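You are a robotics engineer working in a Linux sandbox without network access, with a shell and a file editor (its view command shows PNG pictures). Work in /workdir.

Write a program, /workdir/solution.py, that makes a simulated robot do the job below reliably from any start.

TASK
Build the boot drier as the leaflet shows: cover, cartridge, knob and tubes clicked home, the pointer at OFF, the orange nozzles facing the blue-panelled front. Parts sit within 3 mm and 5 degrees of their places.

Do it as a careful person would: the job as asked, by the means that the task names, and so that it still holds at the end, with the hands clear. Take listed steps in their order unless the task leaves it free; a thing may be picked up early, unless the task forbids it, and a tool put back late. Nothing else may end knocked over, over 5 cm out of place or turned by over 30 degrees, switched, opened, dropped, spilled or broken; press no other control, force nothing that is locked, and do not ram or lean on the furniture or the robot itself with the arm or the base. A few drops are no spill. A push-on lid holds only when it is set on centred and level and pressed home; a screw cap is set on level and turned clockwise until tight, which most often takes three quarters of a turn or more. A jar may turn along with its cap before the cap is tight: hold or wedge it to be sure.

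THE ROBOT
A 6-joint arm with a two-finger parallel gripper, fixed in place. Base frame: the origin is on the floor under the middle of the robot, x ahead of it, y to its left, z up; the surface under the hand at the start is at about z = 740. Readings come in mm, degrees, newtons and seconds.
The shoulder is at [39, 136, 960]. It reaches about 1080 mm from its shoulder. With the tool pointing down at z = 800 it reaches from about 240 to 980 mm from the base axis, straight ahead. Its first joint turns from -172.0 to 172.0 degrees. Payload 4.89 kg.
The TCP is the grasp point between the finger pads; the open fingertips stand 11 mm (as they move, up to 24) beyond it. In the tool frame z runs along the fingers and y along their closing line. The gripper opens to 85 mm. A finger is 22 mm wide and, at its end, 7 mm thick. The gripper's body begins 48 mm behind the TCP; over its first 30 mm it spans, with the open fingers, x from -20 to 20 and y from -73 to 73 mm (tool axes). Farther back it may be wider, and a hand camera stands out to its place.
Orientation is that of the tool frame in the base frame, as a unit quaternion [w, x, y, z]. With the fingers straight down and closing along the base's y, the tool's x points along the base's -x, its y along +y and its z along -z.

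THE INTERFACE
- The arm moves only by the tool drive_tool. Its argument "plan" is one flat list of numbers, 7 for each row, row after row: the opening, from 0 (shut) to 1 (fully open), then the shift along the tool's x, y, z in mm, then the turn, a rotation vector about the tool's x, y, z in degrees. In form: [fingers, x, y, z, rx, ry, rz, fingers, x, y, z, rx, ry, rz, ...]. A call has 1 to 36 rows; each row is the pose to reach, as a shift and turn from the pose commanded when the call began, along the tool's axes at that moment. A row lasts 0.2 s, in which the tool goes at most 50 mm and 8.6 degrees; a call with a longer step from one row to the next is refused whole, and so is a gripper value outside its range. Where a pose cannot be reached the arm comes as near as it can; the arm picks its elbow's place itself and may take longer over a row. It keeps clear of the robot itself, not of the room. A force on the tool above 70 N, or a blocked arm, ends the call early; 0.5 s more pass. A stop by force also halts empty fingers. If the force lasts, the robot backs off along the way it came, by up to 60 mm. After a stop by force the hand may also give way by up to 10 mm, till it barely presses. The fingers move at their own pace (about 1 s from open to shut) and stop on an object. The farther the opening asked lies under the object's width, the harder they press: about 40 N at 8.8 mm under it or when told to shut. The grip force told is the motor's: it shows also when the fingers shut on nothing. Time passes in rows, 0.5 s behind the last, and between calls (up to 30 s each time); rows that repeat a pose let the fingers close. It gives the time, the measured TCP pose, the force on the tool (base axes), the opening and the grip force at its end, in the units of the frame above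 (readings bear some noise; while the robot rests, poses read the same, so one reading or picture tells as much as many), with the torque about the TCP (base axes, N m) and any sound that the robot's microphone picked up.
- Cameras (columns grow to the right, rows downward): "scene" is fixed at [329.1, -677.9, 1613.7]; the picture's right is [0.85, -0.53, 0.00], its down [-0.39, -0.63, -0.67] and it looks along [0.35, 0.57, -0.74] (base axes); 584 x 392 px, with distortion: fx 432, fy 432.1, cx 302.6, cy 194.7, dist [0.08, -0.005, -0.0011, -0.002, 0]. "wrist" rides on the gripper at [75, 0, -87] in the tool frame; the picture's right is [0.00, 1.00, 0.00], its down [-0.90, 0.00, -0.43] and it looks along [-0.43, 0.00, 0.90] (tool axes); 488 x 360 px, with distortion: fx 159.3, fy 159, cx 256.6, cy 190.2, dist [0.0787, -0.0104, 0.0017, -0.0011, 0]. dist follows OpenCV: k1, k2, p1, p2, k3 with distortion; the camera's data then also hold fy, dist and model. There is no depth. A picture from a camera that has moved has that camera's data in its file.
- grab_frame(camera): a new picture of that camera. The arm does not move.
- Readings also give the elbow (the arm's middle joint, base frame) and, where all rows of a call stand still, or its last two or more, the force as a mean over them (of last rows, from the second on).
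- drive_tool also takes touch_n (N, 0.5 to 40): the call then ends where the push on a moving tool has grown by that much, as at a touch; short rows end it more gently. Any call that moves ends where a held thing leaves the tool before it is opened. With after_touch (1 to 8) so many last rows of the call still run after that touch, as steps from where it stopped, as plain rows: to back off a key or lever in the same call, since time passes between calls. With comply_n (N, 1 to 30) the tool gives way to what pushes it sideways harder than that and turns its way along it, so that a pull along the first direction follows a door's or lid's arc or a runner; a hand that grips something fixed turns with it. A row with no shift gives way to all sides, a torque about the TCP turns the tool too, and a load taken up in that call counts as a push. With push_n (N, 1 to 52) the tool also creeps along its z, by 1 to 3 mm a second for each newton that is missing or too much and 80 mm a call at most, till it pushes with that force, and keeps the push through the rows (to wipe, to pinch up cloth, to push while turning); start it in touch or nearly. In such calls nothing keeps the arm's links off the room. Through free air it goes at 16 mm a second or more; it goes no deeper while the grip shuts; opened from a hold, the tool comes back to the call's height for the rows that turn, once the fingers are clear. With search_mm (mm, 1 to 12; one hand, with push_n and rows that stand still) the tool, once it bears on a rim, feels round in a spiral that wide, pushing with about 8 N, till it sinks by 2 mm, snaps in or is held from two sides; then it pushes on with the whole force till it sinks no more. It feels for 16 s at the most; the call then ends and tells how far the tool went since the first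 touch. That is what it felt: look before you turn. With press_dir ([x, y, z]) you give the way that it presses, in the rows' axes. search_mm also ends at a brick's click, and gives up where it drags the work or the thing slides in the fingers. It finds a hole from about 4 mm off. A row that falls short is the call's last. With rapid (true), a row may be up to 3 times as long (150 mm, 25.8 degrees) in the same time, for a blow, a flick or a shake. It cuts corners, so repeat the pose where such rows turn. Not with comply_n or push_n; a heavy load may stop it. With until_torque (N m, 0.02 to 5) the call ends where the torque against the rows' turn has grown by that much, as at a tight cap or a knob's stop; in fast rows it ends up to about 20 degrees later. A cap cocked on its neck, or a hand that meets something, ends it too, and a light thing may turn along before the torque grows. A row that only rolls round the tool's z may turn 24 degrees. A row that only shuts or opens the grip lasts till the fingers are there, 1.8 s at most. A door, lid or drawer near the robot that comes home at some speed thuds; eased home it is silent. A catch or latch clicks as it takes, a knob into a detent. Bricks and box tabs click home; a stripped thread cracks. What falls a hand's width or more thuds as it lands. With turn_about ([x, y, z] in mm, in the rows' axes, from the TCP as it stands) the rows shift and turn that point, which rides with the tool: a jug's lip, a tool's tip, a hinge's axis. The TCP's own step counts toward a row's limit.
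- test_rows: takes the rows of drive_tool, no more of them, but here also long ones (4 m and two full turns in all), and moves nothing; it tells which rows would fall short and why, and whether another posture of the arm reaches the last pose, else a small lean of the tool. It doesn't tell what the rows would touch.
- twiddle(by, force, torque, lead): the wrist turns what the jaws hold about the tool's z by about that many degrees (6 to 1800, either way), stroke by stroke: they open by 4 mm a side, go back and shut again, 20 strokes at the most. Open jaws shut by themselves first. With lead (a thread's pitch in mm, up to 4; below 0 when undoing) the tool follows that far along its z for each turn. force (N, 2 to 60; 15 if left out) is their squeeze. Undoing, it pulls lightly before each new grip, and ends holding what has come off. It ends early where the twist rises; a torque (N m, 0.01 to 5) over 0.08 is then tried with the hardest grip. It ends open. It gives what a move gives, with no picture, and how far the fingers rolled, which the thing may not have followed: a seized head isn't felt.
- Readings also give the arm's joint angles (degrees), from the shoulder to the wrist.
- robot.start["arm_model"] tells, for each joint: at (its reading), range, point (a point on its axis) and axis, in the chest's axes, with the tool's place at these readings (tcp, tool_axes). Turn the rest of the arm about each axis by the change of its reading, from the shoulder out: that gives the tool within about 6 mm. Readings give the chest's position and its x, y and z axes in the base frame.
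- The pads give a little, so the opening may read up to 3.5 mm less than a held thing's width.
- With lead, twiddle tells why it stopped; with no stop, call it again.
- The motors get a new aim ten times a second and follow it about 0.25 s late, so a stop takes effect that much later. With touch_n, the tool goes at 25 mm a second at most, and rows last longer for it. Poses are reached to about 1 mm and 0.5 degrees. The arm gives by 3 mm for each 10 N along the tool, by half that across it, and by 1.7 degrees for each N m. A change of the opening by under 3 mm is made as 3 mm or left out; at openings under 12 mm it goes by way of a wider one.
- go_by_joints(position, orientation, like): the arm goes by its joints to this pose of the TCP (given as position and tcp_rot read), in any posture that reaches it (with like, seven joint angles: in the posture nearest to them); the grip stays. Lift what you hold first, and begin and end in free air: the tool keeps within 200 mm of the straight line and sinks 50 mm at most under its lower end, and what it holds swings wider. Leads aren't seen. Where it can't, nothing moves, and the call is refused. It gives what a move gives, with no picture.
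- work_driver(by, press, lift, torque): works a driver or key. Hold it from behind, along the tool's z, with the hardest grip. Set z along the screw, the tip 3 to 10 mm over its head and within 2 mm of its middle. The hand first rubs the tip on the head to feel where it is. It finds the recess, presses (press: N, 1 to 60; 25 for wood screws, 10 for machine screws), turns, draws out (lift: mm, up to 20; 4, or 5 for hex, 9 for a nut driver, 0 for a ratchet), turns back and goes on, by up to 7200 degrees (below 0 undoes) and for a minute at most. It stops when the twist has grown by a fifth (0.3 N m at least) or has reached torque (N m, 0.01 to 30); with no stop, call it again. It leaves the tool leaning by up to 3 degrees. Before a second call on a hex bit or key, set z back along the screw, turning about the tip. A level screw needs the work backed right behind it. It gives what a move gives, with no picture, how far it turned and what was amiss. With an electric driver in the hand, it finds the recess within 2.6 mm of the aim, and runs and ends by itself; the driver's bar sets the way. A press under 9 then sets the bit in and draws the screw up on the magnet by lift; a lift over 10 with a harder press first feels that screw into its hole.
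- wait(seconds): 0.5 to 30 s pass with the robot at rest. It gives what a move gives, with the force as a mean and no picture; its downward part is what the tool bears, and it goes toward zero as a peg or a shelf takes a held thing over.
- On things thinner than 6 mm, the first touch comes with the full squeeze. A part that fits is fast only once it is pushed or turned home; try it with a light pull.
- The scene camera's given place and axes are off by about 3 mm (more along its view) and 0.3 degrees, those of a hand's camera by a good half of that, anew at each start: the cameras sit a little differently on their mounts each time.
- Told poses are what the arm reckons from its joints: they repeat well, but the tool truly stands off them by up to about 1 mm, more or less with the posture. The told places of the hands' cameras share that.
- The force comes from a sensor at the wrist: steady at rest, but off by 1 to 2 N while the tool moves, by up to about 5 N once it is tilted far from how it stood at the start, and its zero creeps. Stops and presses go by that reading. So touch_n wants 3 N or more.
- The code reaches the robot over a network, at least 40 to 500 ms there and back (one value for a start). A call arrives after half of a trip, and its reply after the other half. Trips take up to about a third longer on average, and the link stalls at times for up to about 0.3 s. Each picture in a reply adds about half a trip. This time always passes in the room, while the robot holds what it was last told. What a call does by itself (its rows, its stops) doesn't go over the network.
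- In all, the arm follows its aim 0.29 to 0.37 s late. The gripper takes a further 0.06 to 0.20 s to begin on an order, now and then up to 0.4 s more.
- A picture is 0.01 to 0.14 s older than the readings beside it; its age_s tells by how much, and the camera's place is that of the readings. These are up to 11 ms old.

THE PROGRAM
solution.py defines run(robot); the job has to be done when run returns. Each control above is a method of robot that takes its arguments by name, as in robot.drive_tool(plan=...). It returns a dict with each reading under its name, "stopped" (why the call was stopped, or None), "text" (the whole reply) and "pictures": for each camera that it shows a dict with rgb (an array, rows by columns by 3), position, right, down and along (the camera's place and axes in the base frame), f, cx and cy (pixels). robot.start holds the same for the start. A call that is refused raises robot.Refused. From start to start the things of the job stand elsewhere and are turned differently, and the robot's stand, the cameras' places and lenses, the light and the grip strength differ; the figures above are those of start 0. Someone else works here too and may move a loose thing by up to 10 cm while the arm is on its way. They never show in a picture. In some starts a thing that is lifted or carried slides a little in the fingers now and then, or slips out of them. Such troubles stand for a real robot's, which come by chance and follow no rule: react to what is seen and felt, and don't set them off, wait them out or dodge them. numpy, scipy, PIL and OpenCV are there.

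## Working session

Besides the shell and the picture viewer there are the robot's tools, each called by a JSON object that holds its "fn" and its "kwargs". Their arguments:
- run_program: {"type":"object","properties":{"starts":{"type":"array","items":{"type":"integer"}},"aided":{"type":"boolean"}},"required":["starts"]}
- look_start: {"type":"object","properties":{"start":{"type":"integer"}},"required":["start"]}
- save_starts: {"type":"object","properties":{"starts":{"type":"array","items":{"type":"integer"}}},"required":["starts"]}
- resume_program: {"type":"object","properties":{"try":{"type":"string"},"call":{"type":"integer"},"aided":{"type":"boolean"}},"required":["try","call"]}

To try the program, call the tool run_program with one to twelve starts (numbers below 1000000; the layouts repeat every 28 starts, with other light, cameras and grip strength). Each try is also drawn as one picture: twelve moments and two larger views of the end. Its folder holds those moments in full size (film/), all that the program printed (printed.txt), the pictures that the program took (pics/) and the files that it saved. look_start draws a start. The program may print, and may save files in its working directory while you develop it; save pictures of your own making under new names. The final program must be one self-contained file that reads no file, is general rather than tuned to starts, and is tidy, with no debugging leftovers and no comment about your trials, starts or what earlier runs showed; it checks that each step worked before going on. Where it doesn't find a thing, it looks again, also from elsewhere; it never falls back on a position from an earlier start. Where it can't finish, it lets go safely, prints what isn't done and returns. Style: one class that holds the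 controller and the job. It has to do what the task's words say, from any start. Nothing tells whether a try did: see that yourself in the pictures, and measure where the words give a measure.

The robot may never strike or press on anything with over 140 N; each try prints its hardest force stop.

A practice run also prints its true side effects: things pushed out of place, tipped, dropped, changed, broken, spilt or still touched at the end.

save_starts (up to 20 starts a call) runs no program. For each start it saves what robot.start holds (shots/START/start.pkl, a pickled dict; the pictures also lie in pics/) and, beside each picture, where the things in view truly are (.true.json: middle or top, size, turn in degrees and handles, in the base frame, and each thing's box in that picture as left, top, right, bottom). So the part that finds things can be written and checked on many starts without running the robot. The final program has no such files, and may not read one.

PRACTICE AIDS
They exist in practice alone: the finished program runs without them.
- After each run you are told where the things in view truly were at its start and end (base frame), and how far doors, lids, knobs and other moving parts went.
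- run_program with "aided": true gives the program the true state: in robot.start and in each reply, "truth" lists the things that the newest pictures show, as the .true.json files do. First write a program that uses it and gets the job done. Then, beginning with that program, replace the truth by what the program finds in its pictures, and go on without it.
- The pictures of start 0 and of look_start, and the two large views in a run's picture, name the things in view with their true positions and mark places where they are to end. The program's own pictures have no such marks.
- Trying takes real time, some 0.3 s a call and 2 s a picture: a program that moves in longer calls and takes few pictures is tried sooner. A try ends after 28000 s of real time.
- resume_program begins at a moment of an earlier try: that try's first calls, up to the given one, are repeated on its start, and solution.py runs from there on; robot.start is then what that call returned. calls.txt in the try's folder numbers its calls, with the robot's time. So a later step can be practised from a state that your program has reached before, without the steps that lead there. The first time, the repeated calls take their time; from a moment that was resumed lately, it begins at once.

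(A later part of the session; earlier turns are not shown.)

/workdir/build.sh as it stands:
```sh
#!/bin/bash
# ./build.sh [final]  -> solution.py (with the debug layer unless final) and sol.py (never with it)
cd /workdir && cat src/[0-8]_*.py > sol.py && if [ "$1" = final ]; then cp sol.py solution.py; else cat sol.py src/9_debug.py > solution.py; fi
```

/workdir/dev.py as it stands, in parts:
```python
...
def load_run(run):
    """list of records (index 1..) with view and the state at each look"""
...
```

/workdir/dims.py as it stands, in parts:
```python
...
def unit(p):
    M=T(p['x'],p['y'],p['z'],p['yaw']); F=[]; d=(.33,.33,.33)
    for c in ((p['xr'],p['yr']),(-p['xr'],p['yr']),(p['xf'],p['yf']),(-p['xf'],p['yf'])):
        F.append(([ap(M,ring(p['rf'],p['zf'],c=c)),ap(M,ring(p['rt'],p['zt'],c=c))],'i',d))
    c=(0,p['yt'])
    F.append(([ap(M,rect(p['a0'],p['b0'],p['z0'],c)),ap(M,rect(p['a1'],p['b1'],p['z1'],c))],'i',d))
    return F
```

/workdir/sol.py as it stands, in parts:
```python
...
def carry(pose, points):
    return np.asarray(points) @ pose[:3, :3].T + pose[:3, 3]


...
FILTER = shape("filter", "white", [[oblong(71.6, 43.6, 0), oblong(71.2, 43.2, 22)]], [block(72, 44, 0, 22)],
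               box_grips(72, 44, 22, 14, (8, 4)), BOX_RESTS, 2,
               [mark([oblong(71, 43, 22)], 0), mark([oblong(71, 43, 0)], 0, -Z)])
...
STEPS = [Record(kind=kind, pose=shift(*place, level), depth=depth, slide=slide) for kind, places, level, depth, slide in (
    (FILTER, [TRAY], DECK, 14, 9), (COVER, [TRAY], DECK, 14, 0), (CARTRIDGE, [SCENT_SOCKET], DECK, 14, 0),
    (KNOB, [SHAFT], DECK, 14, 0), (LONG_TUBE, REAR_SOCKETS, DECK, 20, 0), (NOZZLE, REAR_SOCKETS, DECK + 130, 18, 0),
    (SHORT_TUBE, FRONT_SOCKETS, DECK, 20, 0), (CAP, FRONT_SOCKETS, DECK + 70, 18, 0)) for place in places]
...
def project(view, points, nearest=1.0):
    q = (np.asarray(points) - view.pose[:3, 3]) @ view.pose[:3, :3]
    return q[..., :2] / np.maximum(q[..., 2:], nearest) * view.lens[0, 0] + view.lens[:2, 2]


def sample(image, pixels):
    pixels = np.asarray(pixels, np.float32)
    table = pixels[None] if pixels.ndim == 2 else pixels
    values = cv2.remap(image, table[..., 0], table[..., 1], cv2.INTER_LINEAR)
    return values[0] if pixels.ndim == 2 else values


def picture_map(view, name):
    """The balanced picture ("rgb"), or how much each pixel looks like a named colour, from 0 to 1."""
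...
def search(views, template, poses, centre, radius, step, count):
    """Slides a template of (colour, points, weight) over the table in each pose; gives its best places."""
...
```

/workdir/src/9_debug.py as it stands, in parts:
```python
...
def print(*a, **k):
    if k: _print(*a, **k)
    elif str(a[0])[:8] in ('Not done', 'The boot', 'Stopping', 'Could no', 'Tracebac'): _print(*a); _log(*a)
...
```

```bash
cd /workdir && sed -n 361,720p src/4_job.py
```

```text
        if self.seated:
            self.seated.pose = pose @ inverse(self.unit) @ self.seated.pose
        self.unit = pose

    def track_held(self, view):
        """Corrects how the part sits in the fingers; it may have slid or swung between the pads."""
        part = self.held
        pivot = inverse(part.in_hand)[:3, 3]

        def trial(doubt, sag=0, side=0, swing=0, play=0.25):
            pose = shift(0, 0, -sag) @ self.tool @ shift(side, 0, 0) @ turn(Y * swing) @ part.in_hand
            seen = fit_part([view], part.kind, pose, pivot, (1.8, 1, 1.2, 0.25, play, 1.5), axes=self.tool)
            return seen.score - doubt, seen

        trials = [trial(0), trial(0.02, side=3), trial(0.02, side=-3)] + [trial(0.07, sag) for sag in (4, 8, 12)]
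        trials += [trial(0.16, sag, 0, swing, 3) for sag in (0, 6) for swing in (-14, -7, 0, 7, 14)]
        seen = max(trials, key=lambda t: t[0])[1]
        if seen.score > 0.3:
            part.in_hand = inverse(self.tool) @ seen.pose

    def inspect(self, part, view):
        """Corrects a loose part's pose by a close view; forgets the part where the view does not show it."""
        kind, blockers = part.kind, self.part_solids(part) + placed(UNIT_SOLIDS, self.unit)
        pose = refit_part([view] + part.views, kind, part.pose, self.floors(), blockers).pose
        seen = fit_part([view], kind, pose, kind.middle, (2, 2, 0.2, 0.1, 0.1, 3), blockers=blockers, reaches=(4, 3, 2, 1.5))
        self.confirm(part, seen, [view] + part.views[:8], SURE)

    def study(self, part):
        """Makes out from close by how a part lies that has fallen or been moved."""
        views = self.look_round(carry(part.pose, part.kind.middle), foot(part.kind, part.pose) - self.table + 130)
        blockers = self.part_solids(part) + placed(UNIT_SOLIDS, self.unit)
        self.confirm(part, tumbled_fit(views, part.kind, part.pose, self.floors(), blockers), views, 0.8 * SURE)
        part.vague = False

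    def confirm(self, part, seen, views, least):
        """Takes over a loose part's new pose, or gives the part up for lost if it fits too badly."""
        if seen.score < least * (1.3 if part.kind is FILTER else 1):
            self.lose(part)
            self.decoys.append(self.last_seen)
            raise RuntimeError(f"the {part.kind.name} is not where it was")
        part.pose, part.views = face_pleats(views, seen.pose) if part.kind is FILTER and part.fallen else seen.pose, views

    def fit_in_seat(self, views, step, guesses, play=3.0):
        """The best fit of a part that stands in its seat, from guesses of its height and turn there."""
        blockers = self.part_solids(self.seated) + placed(UNIT_SOLIDS[:1], self.unit)
        kind = Record(**{**vars(step.kind), "features": seated_features(step)})
        return max((fit_part(views, kind, self.unit @ step.pose @ shift(0, 0, height) @ turn(Z * twist), kind.middle,
                             (0.5, 0.5, play, 0.7, 0.7, 6), blockers=blockers)
                    for height, twist in guesses), key=lambda f: f.score)

    def forget(self, part):
        self.loose = [other for other in self.loose if other is not part]
        self.seated, self.last_seen, self.ghosts = None, None, []

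    def lose(self, part):
        """Gives a part up for lost; the hand keeps clear of its last place until it has been looked for."""
        self.forget(part)
        self.last_seen, self.ghosts = carry(part.pose, part.kind.middle), placed(part.kind.solids, part.pose)

    def recover(self, views, step, centre, radius):
        """Looks for lost parts in new views: in the seat that is being worked on, and round a centre."""
        self.ghosts = []
        if np.linalg.norm((centre - self.unit[:3, 3])[:2]) < radius + 80:
            self.find_unit_again(views)
            turns = range(0, 360, 30) if step.kind is NOZZLE else [0]
            seen = self.fit_in_seat(views, step, [(height, twist) for height in (0, 6) for twist in turns])
            if seen.score > 0.5:
                self.loose.append(loose_part(step.kind, seen.pose, views))
        self.take_stock(views, centre, radius, True)

    def find(self, step):
        """The loose part for a step. A lost one is looked for where it was seen last, then everywhere."""
        self.clicked, self.presses = False, 0
        if self.last_seen is not None:
            centre, self.last_seen = self.last_seen, None
            self.recover(self.look_round(centre), step, centre, 260)
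        if self.missing(step.kind) > 0:
            views = self.sweep(heading(self.unit[:3, 3]) + np.random.uniform(-12, 12))
            self.recover(views, step, self.unit[:3, 3], 680)
        if self.missing(step.kind) > 0:
            centre = carry(self.unit, turn(Z * (90 + 137 * self.attempt))[:3, 0] * 190)
            self.recover(self.look_round(centre), step, centre, 260)
        parts = [part for part in self.loose if part.kind is step.kind]
        if not parts:
            raise RuntimeError(f"no {step.kind.name} is to be seen")
        part = min(parts, key=lambda part: np.linalg.norm((part.pose - self.unit @ step.pose)[:3, 3]))
        if part.vague:
            self.study(part)
        return part

    # ------------------------------------------------------------ handling

    def misfit(self, pose, step):
        """How far a part at a pose is from its place: sideways, upwards, in tilt and in turn."""
        local = inverse(self.unit @ step.pose) @ pose
        folds = len(step.kind.symmetries)
        offset = carry(local, Z * step.depth) - Z * step.depth
        return Record(aside=np.hypot(*offset[:2]), above=offset[2], tilt=angle_between(local[:3, 2], Z),
                      twist=wrap(heading(local[:, 0]) * folds) / folds if folds <= 2 else 0.0)

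    def stands_in(self, part, step):
        off = self.misfit(part.pose, step)
        return off.aside < 3.5 and off.above < step.depth - 2 and off.tilt < 8

    def standoff(self, part, tool):
        """How far the hand has to draw back from a part for the fingers to be clear of it."""
        return max(70.0, 45 - carry(inverse(tool) @ part.pose, part.kind.points)[:, 2].min())

    def drag_clear(self, part):
        """Drags a fallen part to where it has more room, with the fingertips on its top; it is then looked for anew."""
        solids, core = placed(part.kind.solids, part.pose), carry(part.pose, part.kind.core)
        middle = min((solid.pose[:3, 3] for solid in solids), key=lambda centre: np.linalg.norm(centre - core.mean(0)))
        line = middle + np.outer(np.arange(0, 150, 2), Z)
        tools = shift(line[np.argmax(distance_to(solids, line) > 0)]) @ tips_down(0)
        core[:, 2] = foot(part.kind, part.pose) + 25
        ways = np.array([60 * turn(Z * a)[:3, 0] for a in ALL_ROUND])
        room = sum(np.minimum(self.gaps(core + share * ways[:, None], part), 40).mean(1) for share in (0.4, 1))
        way = ways[np.argmax(room - 0.02 * np.linalg.norm(middle + ways - self.unit[:3, 3], axis=1)
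                             + np.random.uniform(0, 0.5 * self.attempt, len(ways)))]
        efforts = np.maximum(self.effort(tools, 0, part), self.effort(shift(way) @ tools, 0, part))
        self.lose(part)
        if part.fallen and efforts.min() < HOPELESS:
            self.travel(shift(0, 0, 25) @ tools[efforts.argmin()], 0)
            self.lower(33)
            self.drive([self.tool] * 3 + list(straight(self.tool, shift(way) @ self.tool, 3)), push_n=10,
                       press_dir=(-self.tool[2, :3]).tolist())
            self.go(shift(0, 0, 50) @ self.tool, 10)

    def grasp(self, part, step):
        """Takes hold of a part, after a last look from just over it."""
        for _ in range(3):
            plan = self.choose_grip(part, step)
            if not plan:
                self.drag_clear(part)
                raise RuntimeError(f"there was no room to take the {part.kind.name}")
            grip, width, target = plan
            planned = part.pose @ grip
            self.travel(planned @ shift(0, 0, -self.standoff(part, planned)), width + PLAY)
            if part is self.seated:
                self.check_seat(step)
            else:
                self.inspect(part, self.look())
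            change = inverse(planned) @ part.pose @ grip
            if np.linalg.norm(change[:3, 3]) < 8 and np.linalg.norm(rotation_of(change)) < 10:
                break
        else:
            self.lose(part)
            raise RuntimeError(f"the {part.kind.name} is hard to make out")
        self.lose(part)
        goal = part.pose @ grip
        self.go(goal @ shift(0, 0, -40), 20, touch_n=GUARD)
        if self.drive(straight(self.tool, goal, 5), touch_n=GUARD):
            self.drive([self.tool @ shift(0, 0, -2)])
        short = (inverse(self.tool) @ goal)[:3, 3]
        if np.linalg.norm(short) < 7:
            self.set_fingers(0)
        if not width - 5 < self.width < width + 3.5:
            self.mishaps.append(goal)
            self.set_fingers(width + PLAY)
            self.go(self.tool @ shift(0, 0, -70), 15)
            raise RuntimeError(f"the fingers did not close on the {part.kind.name}")
        part.in_hand, part.width = shift(short * (1, 0, 1)) @ inverse(grip), self.width
        part.target, part.tries = target, 0
        self.forget(part)
        self.held = part

    def placing(self, step):
        """The effort of setting the part in the hand in a place, in each of its symmetries."""
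        part = self.held
        return self.effort(self.unit @ step.pose @ shift(0, 0, step.slide + 1) @ part.kind.symmetries
                           @ inverse(part.in_hand), part.width)

    def give_up_target(self):
        """Aims the part in the hand at bare table instead, to be taken afresh from there."""
        part = self.held
        part.pose, part.fallen = self.tool @ part.in_hand, True
        part.target = min(self.stopovers(part, self.tool[:3, 3]) or [part.target], key=lambda stop: self.placing(stop).min())

    def deliver(self):
        """Takes the part in the hand to its target, lines it up by sight, lowers it in and lets go."""
        part = self.held
        part.tries += 1
        if part.tries > 2:
            self.give_up_target()
        step = part.target
        spin = part.kind.symmetries[self.placing(step).argmin()]

        def tool_for(height):
            return shift(0, 0, step.depth + height) @ self.unit @ step.pose @ spin @ inverse(part.in_hand)

        def off():
            return self.misfit(self.tool @ part.in_hand, step)

        self.travel(tool_for(HOVER))
        for _ in range(3):
            view = self.look()
            self.track_held(view)
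            if step.depth:
                self.track_unit(view)
            if off().aside < 3 and off().tilt < 2.5 and abs(off().twist) < 3 or not step.depth:
                break
            self.go(tool_for(HOVER), 5, touch_n=GUARD)
        self.go(tool_for(6), 5, touch_n=GUARD)
        for _ in range(2):
            if off().aside > 0.5 and step.depth:
                self.go(tool_for(5), 5)
        self.clicked, self.presses = False, 0
        self.lower(step.depth + 12)
        if step.depth:
            self.plug_in(part, step, off)
        self.let_go(bool(step.depth))
        if not step.depth:
            part.vague = part.fallen
            self.inspect(part, self.look())

    def plug_in(self, part, step, off):
        """Feels the part into its seat and pushes it as far as the grip allows."""
        entered = max(step.depth - 3.5, step.slide + 2)
        for on_rim in (off().above > entered, True):
            if on_rim:
                self.push(10, search_mm=4 + min(self.attempt, 3))
            if not self.clicked and (part.kind.clicks or off().above > step.slide + 2):
                self.push(28 if part.kind.clicks else 14, comply_n=4)
            if self.clicked or off().above < max(step.depth / 2, step.slide + 2):
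                return
        if off().above > entered:
            self.go(shift(0, 0, HOVER) @ self.tool, 8)
            raise RuntimeError(f"the {part.kind.name} did not find its seat")

    def let_go(self, seated):
        part, self.held = self.held, None
        part.pose, part.views = self.tool @ part.in_hand, []
        self.loose.append(part)
        self.seated = part if seated else None
        self.set_fingers(part.width + PLAY)
        self.go(self.tool @ shift(0, 0, -self.standoff(part, self.tool)), 15)

    def press(self, step):
        """Presses the seated part home with the fingertips on its top, and feels how high it stands then."""
        kind = step.kind
        choices = self.unit @ step.pose @ kind.presses
        tool = choices[self.effort(choices, kind.press_width, self.seated).argmin()]
        above = self.misfit(self.seated.pose, step).above
        height = max(above, 0) + 14
        self.travel(shift(0, 0, height) @ tool, kind.press_width)
        self.lower(height + 5)
        self.push(52 if kind.clicks else 15, comply_n=4)
        self.presses += 1
        self.seated.pose = shift(0, 0, max((self.tool - tool)[2, 3], 0) - above) @ self.seated.pose
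        self.go(self.tool @ shift(0, 0, -45), 15)
        self.set_fingers(60)

    def straighten(self, step):
        """Turns the seated part about its axis until it faces the right way."""
        part = self.seated
        self.grasp(part, step)
        axis = self.unit @ step.pose
        twist = self.misfit(part.pose, step).twist
        self.drive([axis @ turn(-Z * twist * share) @ inverse(axis) @ self.tool
                    for share in np.linspace(0, 1, int(abs(twist) / 2) + 2)[1:]])
        self.let_go(True)

    def check_seat(self, step):
        """Looks whether the seated part stands in its seat, how it is turned and, unless that was felt, how high."""
        part, view = self.seated, self.look()
        self.track_unit(view)
        off = self.misfit(part.pose, step)
        felt = self.clicked or self.presses or off.above < 2
        heights = [0] if self.clicked else [max(off.above, 0)] if felt else [0, max(off.above, 4)]
        seen = self.fit_in_seat([view] + part.views, step, [(h, off.twist) for h in heights], 0.1 if felt else 3.0)
        if seen.score > SURE:
            part.pose = seen.pose
        if not self.clicked and not (seen.score > SURE and self.stands_in(part, step)):
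            self.lose(part)
            raise RuntimeError(f"the {step.kind.name} does not stand in its seat")
        part.views = []

    def carry_out(self, step):
        """Works on one step of the leaflet, from whatever state the last attempt left; tells whether it is done."""
        if not self.held and not self.seated:
            part = self.find(step)
            if self.stands_in(part, step):
                self.seated = part
            else:
                early = self.hemmed_in() if step is FIRST_TALL_STEP and self.attempt < 6 else None
                self.grasp(*early or (part, step))
                self.go(shift(0, 0, 30) @ self.tool, 8)
        if self.held:
            self.deliver()
        elif self.seated:
            top = carry(self.unit @ step.pose, Z * step.kind.height)
            self.travel(self.roomy(hand_down(top + Z * 60, heading(top))), OPEN)
        for tries in range(5 * bool(self.seated)):
            self.check_seat(step)
            off = self.misfit(self.seated.pose, step)
            if abs(off.twist) > min(2.5 + 0.5 * tries, 4.0) and len(step.kind.symmetries) == 1:
                self.straighten(step)
            elif not self.clicked and (off.above > 2 or step.kind.clicks and self.presses < 2):
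                self.press(step)
            else:
                self.forget(self.seated)
                return True
        return False

    def work_through(self):
        while self.todo:
            step = self.todo[0]
            for self.attempt in range(ATTEMPTS):
                try:
                    if self.carry_out(step):
                        self.done.append(self.todo.pop(0))
                        self.mishaps, self.decoys = [], []
                        break
                except (RuntimeError, self.robot.Refused) as setback:
                    print(f"{step.kind.name}: {setback}")
            else:
                raise RuntimeError(f"the {step.kind.name} could not be fitted")

    def review(self):
        """Looks the drier over; the knob, a nozzle or a cap that is out of place goes back on the list."""
        views = self.look_round(self.unit[:3, 3], 330)
        self.find_unit_again(views)
        for step in [step for step in STEPS if step.kind in (KNOB, NOZZLE, CAP)]:
            self.done = [other for other in self.done if other is not step]
            seen = self.fit_in_seat(views, step, [(0, 0)])
            off = self.misfit(seen.pose, step)
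            if seen.score > SURE and off.above < 2.5 and abs(off.twist) < (8 if step.kind is KNOB else 3.5):
                self.done.append(step)
            else:
                self.todo.append(step)
                self.loose.append(loose_part(step.kind, seen.pose, []))

    def retire(self):
        """Puts down whatever is still in the hand and raises the hand clear."""
        if self.held:
            self.give_up_target()
            self.deliver()
        self.travel(turn(Z * heading(self.tool[:3, 3])) @ hand_down((450, 0, self.table + 400), 0), OPEN)

    def run(self):
        setbacks = (RuntimeError, self.robot.Refused)
        try:
            self.survey()
            self.work_through()
            self.review()
            self.work_through()
        except setbacks as trouble:
            print(f"Stopping: {trouble}")
        try:
            self.retire()
        except setbacks as trouble:
            print(f"Could not clear the hand: {trouble}")
        left = [step.kind.name for step in self.todo]
        print(f"Not done: {', '.join(left)}" if left else "The boot drier is built.")


def run(robot):
    BootDrier(robot).run()
```

```bash
cd /workdir && cat src/9_debug.py; cat dev.py; cat lg.sh tr.sh edit.py t30.py mkresume.py
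```

```text
# ================================================================ DEBUG (not in the final build)
import pickle as _pickle, time as _time, traceback as _tb
_NAMES = {'blower unit': 'unit', 'orange boot nozzle': 'nozzle', 'yellow glove cap': 'cap', 'air filter': 'filter', 'long tube': 'long tube', 'short tube': 'short tube', 'blue filter cover': 'cover', 'green scent cartridge': 'cartridge', 'timer knob': 'knob'}
DROPS, DROP_P = 4, {None: 0.25, 'filter': 0.6, 'long tube': 0.1, 'knob': 0.15}
RESUME = None
SEED = 1
_S = Record(log=None, now=0.0, pics=[], truth=None, fits=[], calls=0, me=None)
def _r(a, n=1): return np.round(np.asarray(a, float), n).tolist()
def _log(*a):
    if _S.log is None: _S.log = open('log.txt', 'w')
    print(f'{_S.now:6.1f} c{_S.calls}', *a, file=_S.log, flush=True)
def _err(name, pose, middle):
    if not _S.truth: return ''
    c = carry(pose, middle); T = [t for t in _S.truth if _NAMES.get(t['name']) == name]
    if not T: return '(no truth)'
    t = min(T, key=lambda t: np.linalg.norm(c - t['centre']))
    return f"err {_r(c - t['centre'])} yaw {wrap(heading(pose[:, 0]) - t['yaw']):.1f} tilt {angle_between(pose[:3, 2], Z):.1f}/{t['tilt']}"
_print = print
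def print(*a, **k):
    if k: _print(*a, **k)
    elif str(a[0])[:8] in ('Not done', 'The boot', 'Stopping', 'Could no', 'Tracebac'): _print(*a); _log(*a)
_fit0, _fit_part0 = fit, fit_part
def fit(*a, **k):
    f = _fit0(*a, **k); _S.fits.append(round(f.score, 2)); return f
def fit_part(*a, **k):
    n = len(_S.fits); f = _fit_part0(*a, **k); del _S.fits[n:]; _S.fits.append(round(f.score, 2)); return f
class _Debug(BootDrier):
    def take(s, reply):
        _S.now = reply['time']; _S.calls += reply is not s.robot.start
        if reply.get('truth'): _S.truth = reply['truth']
        if reply.get('heard'): _log('   heard', reply['heard'])
        if reply.get('stopped') and 'as much as was asked' not in reply['stopped']: _log('   stopped', reply['stopped'][:90])
        return super().take(reply)
    def look(s):
        v = super().look(); v.index = len(_S.pics) + 1
        _S.pics.append(dict(tool=s.tool, width=s.width, white=s.white, mount=s.mount, unit=s.unit, done=len(s.done), seated=bool(s.seated), truth=_S.truth, time=_S.now,
                            held=s.held and (s.held.kind.name, s.held.in_hand), loose=[(p.kind.name, p.pose) for p in s.loose], fixtures=s.fixtures))
        return v
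    def survey(s):
        if RESUME:
            import base64; D = _pickle.loads(base64.b64decode(RESUME)); K = {st.kind.name: st.kind for st in STEPS}
            s.done, s.todo = STEPS[:D['done']], STEPS[D.pop('done'):]
            s.loose = [loose_part(K[n], p, [], f) for n, p, f in D.pop('loose')]; vars(s).update(D); return
        super().survey()
        _log('survey mount', _r(s.mount[:3, 3]), _r(rotation_of(s.mount), 2), 'table', _r(s.table), 'unit', _r(s.unit[:2, 3]), round(heading(s.unit[:, 0])), 'fixtures', len(s.fixtures), 'spots', len(s.spots))
    def take_stock(s, views, *a):
        old = list(s.loose); super().take_stock(views, *a)
        _log(f'stock p{len(_S.pics)}', [(p.kind.name, _r(carry(p.pose, p.kind.middle), 0), round(angle_between(p.pose[:3, 2], Z)), _err(p.kind.name, p.pose, p.kind.middle) if old else '') for p in s.loose if not any(p is o for o in old)])
    def choose_grip(s, part, step):
        t = _time.process_time(); plan = super().choose_grip(part, step)
        if not plan: return None
        g, w, target = plan; T = part.pose @ g
        _log(f'plan {part.kind.name} tcp {_r(g[:3, 3])} w{w} lean {angle_between(T[:3, 2], -Z):.0f} effort {s.effort(T[None], w, part)[0]:.0f} joints {_r(np.degrees(joints_for(T)[0]), 0)}', 'direct' if target is step else 'STOPOVER', f'{_time.process_time() - t:.1f}s')
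        return g, w, target
    def inspect(s, part, view):
        _S.fits.clear(); old = carry(part.pose, part.kind.middle)
        try: super().inspect(part, view)
        finally: _log(f'  inspect p{view.index}', part.kind.name, _r(_S.fits, 2), 'moved', _r(carry(part.pose, part.kind.middle) - old), _err(part.kind.name, part.pose, part.kind.middle))
    def study(s, part):
        _S.fits.clear(); old = carry(part.pose, part.kind.middle)
        try: super().study(part)
        finally: _log(f'  study p{len(_S.pics)}', part.kind.name, 'best', max(_S.fits or [0]), 'moved', _r(carry(part.pose, part.kind.middle) - old), _err(part.kind.name, part.pose, part.kind.middle))
    def drag_clear(s, part):
        _log('  DRAG from', _r(carry(part.pose, part.kind.middle), 0)); super().drag_clear(part); _log('  DRAG end', _r(s.tool[:3, 3], 0))
    def set_fingers(s, o):
        super().set_fingers(o)
        if o == 0: _log('  closed', s.width)
    def give_up_target(s):
        _log('  GIVE UP'); super().give_up_target()
    def track_held(s, view):
        _S.fits.clear(); p = s.held; old = p.in_hand; super().track_held(view); d = p.in_hand @ inverse(old)
        _log(f'  held p{view.index}', _r([_S.fits[0], max(_S.fits[1:3]), max(_S.fits[3:6]), max(_S.fits[6:])], 2), 'w', s.width, 'change', _r(d[:3, 3]), _r(rotation_of(d)), _err(p.kind.name, s.tool @ p.in_hand, p.kind.middle))
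    def track_unit(s, view):
        _S.fits.clear(); old = s.unit
        try: super().track_unit(view)
        finally: _log(f'  unit p{view.index}', _r(_S.fits[:1], 2), 'moved', _r((s.unit - old)[:3, 3]), _r(wrap(heading(s.unit[:, 0]) - heading(old[:, 0])), 2), _err('unit', s.unit, Z * 43))
    def _off(s):
        if not s.held: return f'z {s.tool[2, 3]:.1f}'
        o = s.misfit(s.tool @ s.held.in_hand, s.held.target); return f'aside {o.aside:.1f} above {o.above:.1f} tilt {o.tilt:.1f} twist {o.twist:.1f} lean {angle_between(s.tool[:3, 2], -Z):.0f}'
    def lower(s, d):
        a = s._off(); super().lower(d); _log('  lower', a, '->', s._off(), _r(s.force))
    def push(s, f, **k):
        super().push(f, **k); _log('  push', f, list(k), s._off(), _r(s.force), 'w', s.width)
    def check_seat(s, step):
        _S.fits.clear(); part = s.seated
        try: super().check_seat(step)
        finally:
            o = s.misfit(part.pose, step)
            _log(f'  seat p{len(_S.pics)}', _r(_S.fits[1:], 2), ' '.join(f'{k} {v:.1f}' for k, v in vars(o).items()), 'CLICKED' if s.clicked else '', _err(part.kind.name, part.pose, part.kind.middle))
    def review(s):
        _S.fits.clear(); super().review(); _log('REVIEW', _r(_S.fits, 2), [t.kind.name for t in s.todo])
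    def carry_out(s, step):
        _log('STEP', len(s.done), step.kind.name, s.attempt)
        try: return super().carry_out(step)
        except Exception as e:
            _log('TROUBLE', e); raise
class _Robot:
    def __init__(s, r): s.r = r
    def __getattr__(s, k): return getattr(s.r, k)
    def drive_tool(s, plan, **k):
        me = _S.me
        if not me.held or me.seated: _S.fuse = None
        elif _S.fuse is None:
            _S.fuse = int(_S.rng.integers(10, 45)) if _S.drops < DROPS and _S.rng.random() < DROP_P.get(me.held.kind.name, DROP_P[None]) else -1
        if _S.fuse is not None and _S.fuse >= 0 and not k:
            P = np.array(plan).reshape(-1, 7)
            if _S.fuse < len(P):
                P = P[:_S.fuse + 3]; P[_S.fuse:, 0] = min(1, (me.held.width + 10) / OPEN); _S.fuse = -1; _S.drops += 1
                s.r.drive_tool(plan=P.ravel().tolist()); _S.calls += 1
                o = dict(s.r.drive_tool(plan=[0.] * 14)); o['stopped'] = 'the held thing left the tool'
                _log('INJECTED drop', me.held.kind.name, _r(o['position'], 0)); return o
            _S.fuse -= len(P)
        return s.r.drive_tool(plan=plan, **k)
    def grab_frame(s, **k):
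        o = s.r.grab_frame(**k); _S.calls += 1
        if o.get('truth'): _S.truth = o['truth']
        return o
def run(robot):
    me = _S.me = _Debug(_Robot(robot)); _S.fuse = None; _S.drops = 0
    _S.rng = np.random.default_rng(0 if RESUME else SEED + int(robot.start['pictures']['scene']['rgb'].astype(np.int64).sum()))
    try: me.run()
    except Exception: _log(_tb.format_exc()); _print(_tb.format_exc()[-600:])
    _log('END', len(me.done))
    _pickle.dump(_S.pics, open('pics.pkl', 'wb'))
import glob, json, pickle, numpy as np, cv2
def truth(n):
    T={}
    for c in ['scene','wrist']:
        for t in json.load(open(f'/workdir/shots/{n%28}/pics/000_{c}.true.json'))['things']:
            T[(t['name'],tuple(t['centre']))]=t
    return list(T.values())
NAMES={'blower unit':'unit','orange boot nozzle':'nozzle','yellow glove cap':'cap','air filter':'filter','long tube':'long tube','short tube':'short tube','blue filter cover':'cover','green scent cartridge':'cartridge','timer knob':'knob'}
def pic(f):
    d=json.load(open(f[:-4]+'.json')); d['rgb']=cv2.imread(f)[...,::-1].copy(); return d
def pics(run,cam='wrist'):
    return [pic(f) for f in sorted(glob.glob(f'/workdir/runs/{run}/pics/*_{cam}.png'))]
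def tool_of(p):
    import sol
    CAM=np.eye(4); CAM[:3,:3]=np.array([[0,1,0],[-0.9024,0,-0.4309],[-0.4309,0,0.9024]]).T; CAM[:3,3]=75,0,-87
    return sol.make_view(p,np.ones(3)).told@np.linalg.inv(CAM)
def views_of(P,white=None,opening=85,mount=np.eye(4)):
    import sol
    white=sol.neutral_colour([p['rgb']+2. for p in P]) if white is None else white
    return [sol.make_view(p,white,mount,tool_of(p),opening) for p in P]
def show(v,items=(),k=1,mask=True):
    import sol
    I=np.clip(sol.picture_map(v,'rgb')[...,::-1]*190,0,255).astype(np.uint8)
    if mask: I[...,2]=np.where(v.free>0,I[...,2],np.minimum(I[...,2].astype(int)+60,255))
    I=cv2.resize(I,None,fx=k,fy=k,interpolation=cv2.INTER_CUBIC)
    for feats,pose in items:
        for f in feats:
            pts,_=sol.contour(v,f,pose)
            for u in (sol.project(v,sol.carry(pose,pts))+.5)*k-.5: cv2.circle(I,tuple(np.round(u).clip(-1e4,1e4).astype(int)),0 if k<3 else 1,(255,0,255),-1)
    return I
def load_run(run):
    """list of records (index 1..) with view and the state at each look"""
    import sol
    L=pickle.load(open(f'/workdir/runs/{run}/pics.pkl','rb')); F=sorted(glob.glob(f'/workdir/runs/{run}/pics/*_wrist.png'))
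    K={k.name:k for k in (sol.FILTER,sol.COVER,sol.CARTRIDGE,sol.KNOB,sol.CAP,sol.LONG_TUBE,sol.SHORT_TUBE,sol.NOZZLE)}
    white=L[-1]['white']; mount=L[-1]['mount']
    def get(i):
        d=sol.Record(**L[i-1]); d.view=sol.make_view(pic(F[i]),white,mount,d.tool,np.clip(d.width,0,85))
        d.loose=[sol.Record(kind=K[n],pose=p,views=[]) for n,p in d.loose]
        if d.held: d.held=sol.Record(kind=K[d.held[0]],in_hand=d.held[1])
        d.things=[(p.kind.features,p.pose) for p in d.loose]+([(d.held.kind.features,d.tool@d.held.in_hand)] if d.held else [])
        if d.unit is not None: d.things.append((sol.unit_features(sol.STEPS[:d.done]),d.unit))
        return d
    return get
def crop(v,items,point,half=60,k=3):
    import sol
    I=show(v,items,k,False); c=(sol.project(v,np.array(point,float))+.5)*k-.5
    return cv2.getRectSubPix(I,(2*half*k,2*half*k),(float(c[0]),float(c[1])))
def true_of(d,name):
    return [t for t in d.truth if NAMES.get(t['name'])==name]
#!/bin/bash
# lg.sh run from to [pattern]  (times)
awk -v a=${2:-0} -v b=${3:-99999} '$1+0>=a && $1+0<=b' runs/$1/log.txt | grep -E "${4:-.}" | sed 's/^ *//; s/, /,/g; s/   */ /g; s/stopped stopped/stopped/; s/; the commanded.*//; s/ (stopped in row \([0-9]*\): the force on the tool changed.*/ touch row \1/' | cut -c1-${W:-190}
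#!/bin/bash
# tr.sh RUNPREFIX : counts of troubles per start
grep -E "TROUBLE|INJECTED|Traceback" runs/$1_*/log.txt | sed 's/runs.[0-9]*_start//; s/.log.txt:/ /; s/ (stopped in row.*//; s/INJECTED drop \([a-z ]*\) \[.*/x INJ \1/' | awk '{r=$1; $1="";$2="";$3="";$4=""; sub(/^ */,""); if(!((r,$0) in c)) o[r]=o[r] "|" $0; c[r,$0]++} END{for(r in o){n=split(o[r],a,"|"); s=""; for(i=2;i<=n;i++) s=s c[r,a[i]] "x " a[i] "; "; print r": "s}}' | sort -n | sed 's/the //g'
def sub(path, *pairs):
    s=open(path).read()
    for a,b in zip(pairs[::2],pairs[1::2]):
        assert s.count(a)==1,(s.count(a),a)
        s=s.replace(a,b)
    open(path,'w').write(s)
from sol import *; from dev import *
import sys
g=load_run(sys.argv[1]); out=[]
for i in map(int,sys.argv[2:]):
    d=g(i); I=show(d.view,d.things,1,False); cv2.putText(I,str(i),(5,20),0,.6,(0,0,255),2); out.append(I)
while len(out)%2: out.append(out[0]*0)
cv2.imwrite('tmp/a.png',np.vstack([np.hstack(out[i:i+2]) for i in range(0,len(out),2)]))
# mkresume.py RUN PIC [DROPS]: solution.py that takes up the state noted at that picture; prints the call to resume from
from sol import *; from dev import *
import sys,base64,subprocess,re
run,n=sys.argv[1],int(sys.argv[2]); g=load_run(run); d=g(12)
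b=BootDrier(Record(start=pickle.load(open('shots/0/start.pkl','rb')))); b.unit=d.unit; b.table=d.unit[2,3]; b.loose=d.loose
b.map_table([g(i).view for i in range(1,9)]); d=g(n)
D=dict(white=d.white,mount=d.mount,table=b.table,unit=d.unit,done=d.done,fixtures=b.fixtures,clutter=b.clutter,boards=b.boards,spots=b.spots,
       loose=[(p.kind.name,p.pose,abs(p.pose[2,2])<.95 and p.kind is not CARTRIDGE) for p in d.loose])
subprocess.run('./build.sh'); s=open('solution.py').read().replace('RESUME = None','RESUME = '+repr(base64.b64encode(pickle.dumps(D))))
s=re.sub(r'DROPS, DROP_P = \d+','DROPS, DROP_P = '+(sys.argv[3] if len(sys.argv)>3 else '0'),s); open('solution.py','w').write(s)
print('call',[int(l.split()[0]) for l in open(f'runs/{run}/calls.txt') if 'grab_frame' in l][n-1]-1,'held',d.held and d.held.kind.name)
```

```bash
cd /workdir && ./build.sh && for s in 29 30 31 36; do echo == $s; ./lg.sh 022_start$s 0 400 'STEP|seat|TROUBLE|INJ|stock' | head -14 | cut -c1-170; done
```

```text
== 29
46.4 c26 stock p11 [('long tube',[804.0,-391.0,823.0],0,''),('long tube',[413.0,-823.0,823.0],0,''),('short tube',[466.0,-771.0,793.0],0,''),('short tube',[752.0,-443.0,7
46.4 c26 STEP 0 filter 0
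103.5 c37 INJECTED drop filter [513.0,-598.0,972.0]
110.0 c39 TROUBLE the filter slipped out of the fingers
110.0 c39 STEP 0 filter 1
116.1 c45 stock p15 []
124.0 c48 seat p16 [0.52] aside 1.4 above -0.1 tilt 1.4 twist 0.1 err [61.1,188.7,61.5] yaw 49.7 tilt 1.4/8
124.0 c48 STEP 1 cover 0
169.8 c67 seat p19 [0.94] aside 0.3 above 0.0 tilt 0.2 twist 0.0 CLICKED err [-0.8,0.7,1.5] yaw -0.3 tilt 0.2/0
169.8 c67 STEP 2 cartridge 0
220.3 c85 STEP 2 cartridge 1
285.3 c108 seat p26 [0.77,0.8] aside 0.8 above 10.1 tilt 0.5 twist 0.0 err [-0.9,3.1,6.2] yaw 125.2 tilt 0.5/5
302.4 c117 seat p27 [0.91] aside 0.2 above 0.0 tilt 0.1 twist 0.0 CLICKED err [-1.0,0.5,1.5] yaw 122.8 tilt 0.1/0
302.4 c117 STEP 3 knob 0
== 30
46.1 c26 stock p11 [('long tube',[720.0,-646.0,822.0],0,''),('long tube',[682.0,27.0,822.0],0,''),('short tube',[731.0,-573.0,792.0],0,''),('short tube',[687.0,-47.0,792.
46.1 c26 STEP 0 filter 0
98.4 c35 TROUBLE the fingers did not close on the filter
98.4 c35 STEP 0 filter 1
106.7 c42 stock p15 []
115.0 c45 seat p16 [0.51] aside 1.7 above -0.1 tilt 0.4 twist 0.2 err [255.9,149.1,66.6] yaw 108.8 tilt 0.4/0
115.0 c45 STEP 1 cover 0
159.5 c65 seat p19 [0.96] aside 0.2 above 0.0 tilt 0.4 twist 0.2 CLICKED err [-0.6,-0.2,0.3] yaw -0.2 tilt 0.4/0
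159.5 c65 STEP 2 cartridge 0
202.1 c84 seat p22 [0.91] aside 0.1 above 0.0 tilt 0.0 twist 0.0 CLICKED err [-0.7,-0.5,0.7] yaw -77.7 tilt 0.1/0
202.1 c84 STEP 3 knob 0
244.3 c103 seat p25 [0.73] aside 0.3 above 1.1 tilt 0.1 twist -0.3 err [-0.2,0.3,0.2] yaw -0.8 tilt 0.1/0
258.6 c111 seat p26 [0.7] aside 0.3 above -0.0 tilt 0.1 twist 0.6 CLICKED err [-0.9,-0.2,0.3] yaw 0.2 tilt 0.1/0
258.6 c111 STEP 4 long tube 0
== 31
55.8 c27 stock p11 [('long tube',[788.0,25.0,823.0],0,''),('long tube',[825.0,-590.0,822.0],0,''),('short tube',[825.0,-516.0,792.0],0,''),('short tube',[795.0,-49.0,792.
55.8 c27 STEP 0 filter 0
107.2 c36 INJECTED drop filter [430.0,-495.0,1015.0]
114.7 c38 TROUBLE the filter slipped out of the fingers
114.7 c38 STEP 0 filter 1
127.6 c46 stock p15 []
136.8 c49 seat p16 [0.57] aside 3.8 above -0.1 tilt 0.7 twist -0.1 err [256.1,189.3,66.5] yaw 45.5 tilt 0.7/0
136.8 c49 TROUBLE the filter does not stand in its seat
136.8 c49 STEP 0 filter 2
146.8 c56 stock p19 []
155.4 c59 seat p20 [0.52] aside 2.7 above -0.0 tilt 1.2 twist -0.4 err [257.1,189.4,66.6] yaw 45.2 tilt 1.2/0
155.4 c59 STEP 1 cover 0
205.8 c80 seat p23 [0.98] aside 0.3 above -0.0 tilt 0.4 twist 0.2 CLICKED err [0.7,-1.1,0.7] yaw 179.8 tilt 0.4/0
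205.8 c80 STEP 2 cartridge 0
== 36
45.5 c26 stock p11 [('long tube',[773.0,-439.0,821.0],0,''),('long tube',[673.0,178.0,821.0],0,''),('short tube',[774.0,-365.0,791.0],0,''),('short tube',[678.0,104.0,791
45.5 c26 STEP 0 filter 0
98.1 c36 INJECTED drop filter [426.0,-314.0,1017.0]
103.3 c38 TROUBLE the filter slipped out of the fingers
103.3 c38 STEP 0 filter 1
112.1 c45 stock p15 []
120.5 c48 seat p16 [0.59] aside 1.8 above -0.1 tilt 1.0 twist 0.1 err [24.2,184.1,65.1] yaw 83.3 tilt 1.0/0
120.5 c48 STEP 1 cover 0
172.4 c70 seat p19 [0.95] aside 0.3 above -0.0 tilt 0.4 twist 0.3 CLICKED err [-0.9,-0.7,-0.8] yaw 179.6 tilt 0.4/0
172.4 c70 STEP 2 cartridge 0
216.9 c91 seat p22 [0.9] aside 0.2 above -0.0 tilt 0.1 twist 0.0 CLICKED err [-0.9,-0.1,-0.9] yaw 89.8 tilt 0.2/0
216.9 c91 STEP 3 knob 0
270.9 c113 seat p25 [0.8] aside 0.3 above -0.0 tilt 0.0 twist -3.6 CLICKED err [-1.8,0.2,-1.6] yaw -0.2 tilt 0.0/0
274.3 c115 seat p26 [0.78] aside 0.4 above -0.0 tilt 0.2 twist -4.6 CLICKED err [-1.6,0.3,-1.5] yaw -1.2 tilt 0.2/0
```

```bash
cd /workdir && cat > t44.py <<'EOF'
from sol import *; from dev import *
import re,glob
step=STEPS[0]
for run in sorted(glob.glob('runs/022_*')+glob.glob('runs/016_*')):
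    r=run[5:]; g=load_run(r); cur=None; out=[]
    for l in open(run+'/log.txt'):
        if 'STEP' in l: cur=l.split()[3]
        m=re.search(r' seat p(\d+) \[(.*?)\].*err \[(.*?)\]',l)
        if m and cur=='0':
            i=int(m[1]); d=g(i); v=d.view; pose=d.unit@step.pose
            px=project(v,carry(pose,FILTER.core)); free=sample(v.free,px)>.9
            dark=sample(picture_map(v,'dark'),px)[free].mean(); pale=sample(picture_map(v,'pale'),px)[free].mean()
            G=sample(picture_map(v,'rgb'),px)[free].mean(1)
            out.append(f"p{i} sc {m[2]} err {np.abs(eval(m[3])).max():.0f} dark {dark:.2f} pale {pale:.2f} g {np.percentile(G,[10,50,90]).round(2)}")
    print(r,*out,sep=' | ')
EOF
python3 t44.py
```

```text
016_start10 | p17 sc 0.66, 0.22, 0.23 err 6 dark 0.00 pale 1.00 g [0.82 0.89 0.96] | p18 sc 0.73 err 2 dark 0.01 pale 0.95 g [0.64 0.7  0.75]
016_start11 | p14 sc 0.71, 0.72 err 2 dark 0.00 pale 0.96 g [0.64 0.72 0.83]
016_start12 | p14 sc 0.77, 0.74 err 3 dark 0.02 pale 0.98 g [0.74 0.83 0.96]
016_start13 | p14 sc 0.82, 0.82 err 1 dark 0.03 pale 0.92 g [0.62 0.69 0.85]
016_start15 | p14 sc 0.79 err 2 dark 0.00 pale 1.00 g [0.69 0.76 0.87]
016_start16 | p14 sc 0.66 err 2 dark 0.00 pale 1.00 g [0.72 0.76 0.81]
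016_start2 | p14 sc 0.61 err 2 dark 0.00 pale 0.99 g [0.67 0.69 0.76]
016_start20 | p14 sc 0.98, 0.98 err 2 dark 0.00 pale 1.00 g [0.99 1.08 1.16]
016_start4 | p14 sc 0.71 err 3 dark 0.00 pale 0.99 g [0.76 0.81 0.86]
016_start6 | p14 sc 0.74, 0.54 err 1 dark 0.00 pale 1.00 g [0.71 0.77 0.85]
016_start7 | p14 sc 0.72 err 2 dark 0.00 pale 1.00 g [0.69 0.78 0.85]
016_start8 | p14 sc 0.84, 0.84 err 2 dark 0.01 pale 0.99 g [0.74 0.82 0.89]
022_start28 | p14 sc 0.85, 0.83 err 1 dark 0.00 pale 1.00 g [0.77 0.83 1.01]
022_start29 | p16 sc 0.52 err 189 dark 1.00 pale 0.00 g [0.15 0.23 0.34]
022_start30 | p16 sc 0.51 err 256 dark 1.00 pale 0.00 g [0.12 0.17 0.29]
022_start31 | p16 sc 0.57 err 256 dark 1.00 pale 0.00 g [0.12 0.19 0.32] | p20 sc 0.52 err 257 dark 1.00 pale 0.00 g [0.11 0.18 0.32]
022_start32 | p14 sc 0.63, 0.62 err 2 dark 0.00 pale 0.97 g [0.67 0.72 0.79]
022_start33 | p17 sc 0.67 err 1 dark 0.04 pale 0.90 g [0.63 0.66 0.75]
022_start34 | p14 sc 0.78, 0.84 err 2 dark 0.01 pale 0.98 g [0.71 0.78 0.84] | p15 sc 0.85 err 1 dark 0.00 pale 1.00 g [0.68 0.76 0.85]
022_start35 | p14 sc 0.77 err 1 dark 0.00 pale 0.99 g [0.69 0.79 0.85]
022_start36 | p16 sc 0.59 err 184 dark 0.99 pale 0.00 g [0.08 0.16 0.29]
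022_start37 | p14 sc 0.71 err 3 dark 0.02 pale 0.95 g [0.62 0.72 0.75]
022_start38 | p14 sc 0.75, 0.55 err 1 dark 0.00 pale 1.00 g [0.74 0.77 0.79]
022_start40 | p14 sc 0.87, 0.91 err 2 dark 0.00 pale 1.00 g [0.85 1.   1.11]
```

```bash
cd /workdir && W=200 ./lg.sh 022_start32 330 2000 'STEP|seat|TROUBLE|INJ|stock|REVIEW|stopped|study|DRAG|plan' | head -70; cat runs/022_start32/printed.txt | tail -5
```

```text
336.6 c136 seat p28 [0.71,0.71] aside 0.3 above 1.7 tilt 0.4 twist 0.0 err [0.7,-1.4,0.7] yaw -112.4 tilt 0.4/0
347.9 c142 stopped in row 3: the held thing left the tool
353.4 c146 seat p29 [0.7] aside 0.1 above 0.0 tilt 0.0 twist 0.0 CLICKED err [0.6,-1.3,0.2] yaw -110.4 tilt 0.1/0
353.4 c146 STEP 5 long tube 0
353.4 c146 plan long tube tcp [0.0,0.0,131.5] w38 lean 0 effort 0 joints [-2.0,27.0,97.0,0.0,-0.0,-147.0] direct 1.7s
396.6 c164 seat p32 [0.72] aside 0.2 above 1.8 tilt 0.4 twist 0.0 err [0.6,-1.4,0.9] yaw -64.2 tilt 0.4/0
407.3 c169 stopped in row 2: the held thing left the tool
414.1 c174 seat p33 [0.74] aside 0.3 above 0.0 tilt 0.5 twist 0.0 CLICKED err [1.1,-1.5,0.1] yaw -64.5 tilt 0.5/0
414.1 c174 STEP 6 nozzle 0
414.1 c174 plan nozzle tcp [-0.0,-0.0,45.1] w41 lean 0 effort 2 joints [-54.0,36.0,98.0,-0.0,0.0,61.0] direct 0.2s
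460.4 c192 seat p36 [0.72] aside 1.0 above 1.7 tilt 0.6 twist -1.5 err [0.5,-0.6,2.0] yaw -1.4 tilt 0.6/0
460.4 c192 STEP 7 nozzle 0
460.4 c192 plan nozzle tcp [-0.0,-0.0,45.1] w41 lean 0 effort 1 joints [-3.0,27.0,114.0,-0.0,-0.0,11.0] direct 0.2s
489.4 c202 INJECTED drop nozzle [595.0,23.0,1055.0]
492.1 c203 stopped the held thing left the tool
493.8 c204 TROUBLE the nozzle slipped out of the fingers
493.8 c204 STEP 7 nozzle 1
520.9 c216 stock p40 [('nozzle',[662.0,-30.0,759.0],85,'err [0.8,-0.6,0.9] yaw -16.7 tilt 85.1/90')]
543.5 c220 study p40 nozzle best 0 moved [0.0,0.0,0.0] err [0.8,-0.6,0.9] yaw -16.7 tilt 85.1/90
543.5 c220 TROUBLE a move was cut short touch row 14
543.5 c220 STEP 7 nozzle 2
595.1 c233 study p43 nozzle best 0.69 moved [-0.1,0.3,0.8] err [0.7,-0.3,1.6] yaw 14.8 tilt 91.6/90
595.1 c233 plan nozzle tcp [-11.1,0.0,17.7] w41 lean 40 effort 55 joints [-23.0,41.0,125.0,-36.0,19.0,36.0] direct 0.8s
655.0 c252 seat p46 [0.73] aside 0.5 above 0.8 tilt 0.5 twist -2.6 err [1.1,0.5,1.3] yaw -0.4 tilt 0.5/0
655.0 c252 plan nozzle tcp [-0.0,-0.0,45.1] w41 lean 0 effort 2 joints [-51.0,-5.0,119.0,-0.0,0.0,-44.0] direct 0.2s
662.4 c256 seat p47 [0.7] aside 0.4 above 0.9 tilt 0.3 twist -2.6 err [0.9,-0.1,0.7] yaw -0.6 tilt 0.3/0
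676.0 c263 seat p48 [0.69] aside 0.3 above 1.1 tilt 0.3 twist -0.1 err [0.2,0.1,0.8] yaw -0.0 tilt 0.3/0
676.0 c263 STEP 8 short tube 0
676.0 c263 plan short tube tcp [-1.5,1.5,71.3] w38 lean 10 effort 1 joints [-6.0,31.0,105.0,-8.0,-6.0,-35.0] direct 1.6s
727.0 c283 seat p51 [0.7] aside 0.3 above 1.5 tilt 0.5 twist 0.0 err [1.3,-0.5,0.9] yaw -92.9 tilt 0.5/0
742.4 c289 stopped in row 2: the held thing left the tool
749.1 c294 seat p52 [0.72] aside 0.2 above 0.0 tilt 0.6 twist 0.0 CLICKED err [1.1,-0.8,-0.0] yaw -98.8 tilt 0.6/0
749.1 c294 STEP 9 short tube 0
749.1 c294 plan short tube tcp [-1.1,-1.9,71.3] w38 lean 10 effort 2 joints [-49.0,34.0,96.0,3.0,9.0,109.0] direct 1.3s
786.7 c306 INJECTED drop short tube [509.0,-188.0,1120.0]
790.4 c307 stopped the held thing left the tool
792.1 c308 TROUBLE the short tube slipped out of the fingers
792.1 c308 STEP 9 short tube 1
814.5 c318 stock p56 [('short tube',[310.0,37.0,759.0],90,'err [0.1,-1.7,0.3] yaw 179.9 tilt 90.0/90')]
850.5 c330 study p59 short tube best 0.83 moved [0.2,0.3,0.0] err [0.3,-1.4,0.4] yaw -0.2 tilt 90.0/90
850.5 c330 plan short tube tcp [4.9,-8.5,66.7] w38 lean 38 effort 25 joints [-48.0,8.0,150.0,35.0,16.0,-22.0] direct 0.6s
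913.6 c348 stopped in row 6: it sank and bears again,or is held from two sides
922.6 c354 seat p63 [0.62] aside 0.2 above 1.2 tilt 0.3 twist 0.0 err [0.5,-1.1,0.6] yaw -17.0 tilt 0.3/0
939.9 c363 seat p64 [0.82] aside 0.2 above 0.0 tilt 0.6 twist 0.0 CLICKED err [0.8,-0.6,0.2] yaw -19.1 tilt 0.6/0
939.9 c363 STEP 10 cap 0
939.9 c363 plan cap tcp [-2.0,0.5,40.9] w41 lean 10 effort 2 joints [-4.0,57.0,61.0,-10.0,-3.0,-15.0] direct 0.9s
995.5 c383 seat p67 [0.73] aside 0.5 above 0.1 tilt 0.3 twist 0.0 err [1.2,-0.8,0.0] yaw 52.3 tilt 0.3/0
995.5 c383 STEP 11 cap 0
995.5 c383 plan cap tcp [-6.5,-3.7,38.5] w41 lean 38 effort 26 joints [-55.0,67.0,47.0,-1.0,38.0,89.0] direct 0.7s
1077.5 c405 seat p70 [0.84] aside 0.1 above 0.3 tilt 0.0 twist 0.0 err [1.5,-0.4,0.1] yaw -19.0 tilt 0.0/0
1092.4 c414 REVIEW [0.65,0.13,0.15,0.82,0.5,0.71,0.87,0.72] []
The boot drier is built.
```

```bash
cd /workdir && W=200 ./lg.sh 022_start36 700 3000 'STEP|seat|TROUBLE|INJ|stock|REVIEW|stopped|study|DRAG|plan|heard|unit' | head -60; cat runs/022_start36/printed.txt | tail -5; ls runs/022_start36
```

```text
718.7 c312 stock p61 []
754.0 c324 stock p64 []
754.0 c324 plan cap tcp [-3.6,2.1,40.4] w41 lean 20 effort 4 joints [-23.0,33.0,118.0,-20.0,-1.0,-4.0] direct 0.8s
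794.5 c336 unit p66 [0.73] moved [-0.8,-0.0,0.2] 0.05 err [-1.0,-0.8,-0.7] yaw 0.0 tilt 0.0/0
804.7 c342 unit p67 [0.78] moved [-0.1,-0.3,0.2] -0.01 err [-1.2,-1.2,-0.5] yaw -0.0 tilt 0.0/0
804.7 c342 seat p67 [0.77] aside 0.7 above 0.0 tilt 0.2 twist 0.0 err [-0.9,-0.7,-1.0] yaw -115.8 tilt 0.2/0
804.7 c342 STEP 11 cap 0
830.5 c360 stock p75 []
864.0 c371 stock p78 []
864.0 c371 TROUBLE no cap is to be seen
864.0 c371 STEP 11 cap 1
891.1 c390 stock p86 []
926.8 c402 stock p89 []
926.8 c402 TROUBLE no cap is to be seen
926.8 c402 STEP 11 cap 2
957.5 c422 stock p97 []
986.0 c434 stock p100 []
986.0 c434 TROUBLE no cap is to be seen
986.0 c434 STEP 11 cap 3
1012.3 c453 stock p108 []
1041.9 c465 stock p111 []
1041.9 c465 TROUBLE no cap is to be seen
1041.9 c465 STEP 11 cap 4
1069.2 c484 stock p119 []
1103.0 c496 stock p122 [('cap',[192.0,-294.0,767.0],90,'')]
1125.8 c506 study p125 cap best 0.0 moved [0.0,0.0,0.0] err [-127.0,-51.0,-136.5] yaw -79.5 tilt 90.0/0
1125.8 c506 TROUBLE the cap is not where it was
1125.8 c506 STEP 11 cap 5
1146.3 c516 stock p128 []
1173.8 c534 stock p136 []
1198.6 c544 stock p139 []
1198.6 c544 TROUBLE no cap is to be seen
1198.6 c544 STEP 11 cap 6
1224.6 c562 stock p147 []
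1259.4 c575 stock p150 []
1259.4 c575 TROUBLE no cap is to be seen
1259.4 c575 STEP 11 cap 7
1289.2 c593 stock p158 []
1319.3 c604 stock p161 []
1319.3 c604 TROUBLE no cap is to be seen
1319.3 c604 STEP 11 cap 8
1345.5 c622 stock p169 []
1375.0 c633 stock p172 []
1375.0 c633 TROUBLE no cap is to be seen
1375.0 c633 STEP 11 cap 9
1402.4 c651 stock p180 []
1439.6 c663 stock p183 []
1439.6 c663 TROUBLE no cap is to be seen
1439.6 c663 STEP 11 cap 10
1469.4 c682 stock p191 []
1498.5 c692 stock p194 []
1498.5 c692 TROUBLE no cap is to be seen
1498.5 c692 STEP 11 cap 11
1524.2 c710 stock p202 []
1562.5 c722 stock p205 []
1562.5 c722 TROUBLE no cap is to be seen
1562.5 c722 STEP 11 cap 12
1589.1 c739 stock p213 []
1621.0 c750 stock p216 [('cap',[284.0,-268.0,883.0],35,'')]
1642.6 c760 study p219 cap best 0.12 moved [0.0,0.0,0.0] err [-32.0,-15.0,-30.9] yaw -23.5 tilt 34.9/22
Stopping: the cap could not be fitted
Not done: cap
calls.txt
film
film.png
log.txt
pics
pics.pkl
printed.txt
solution.py
```

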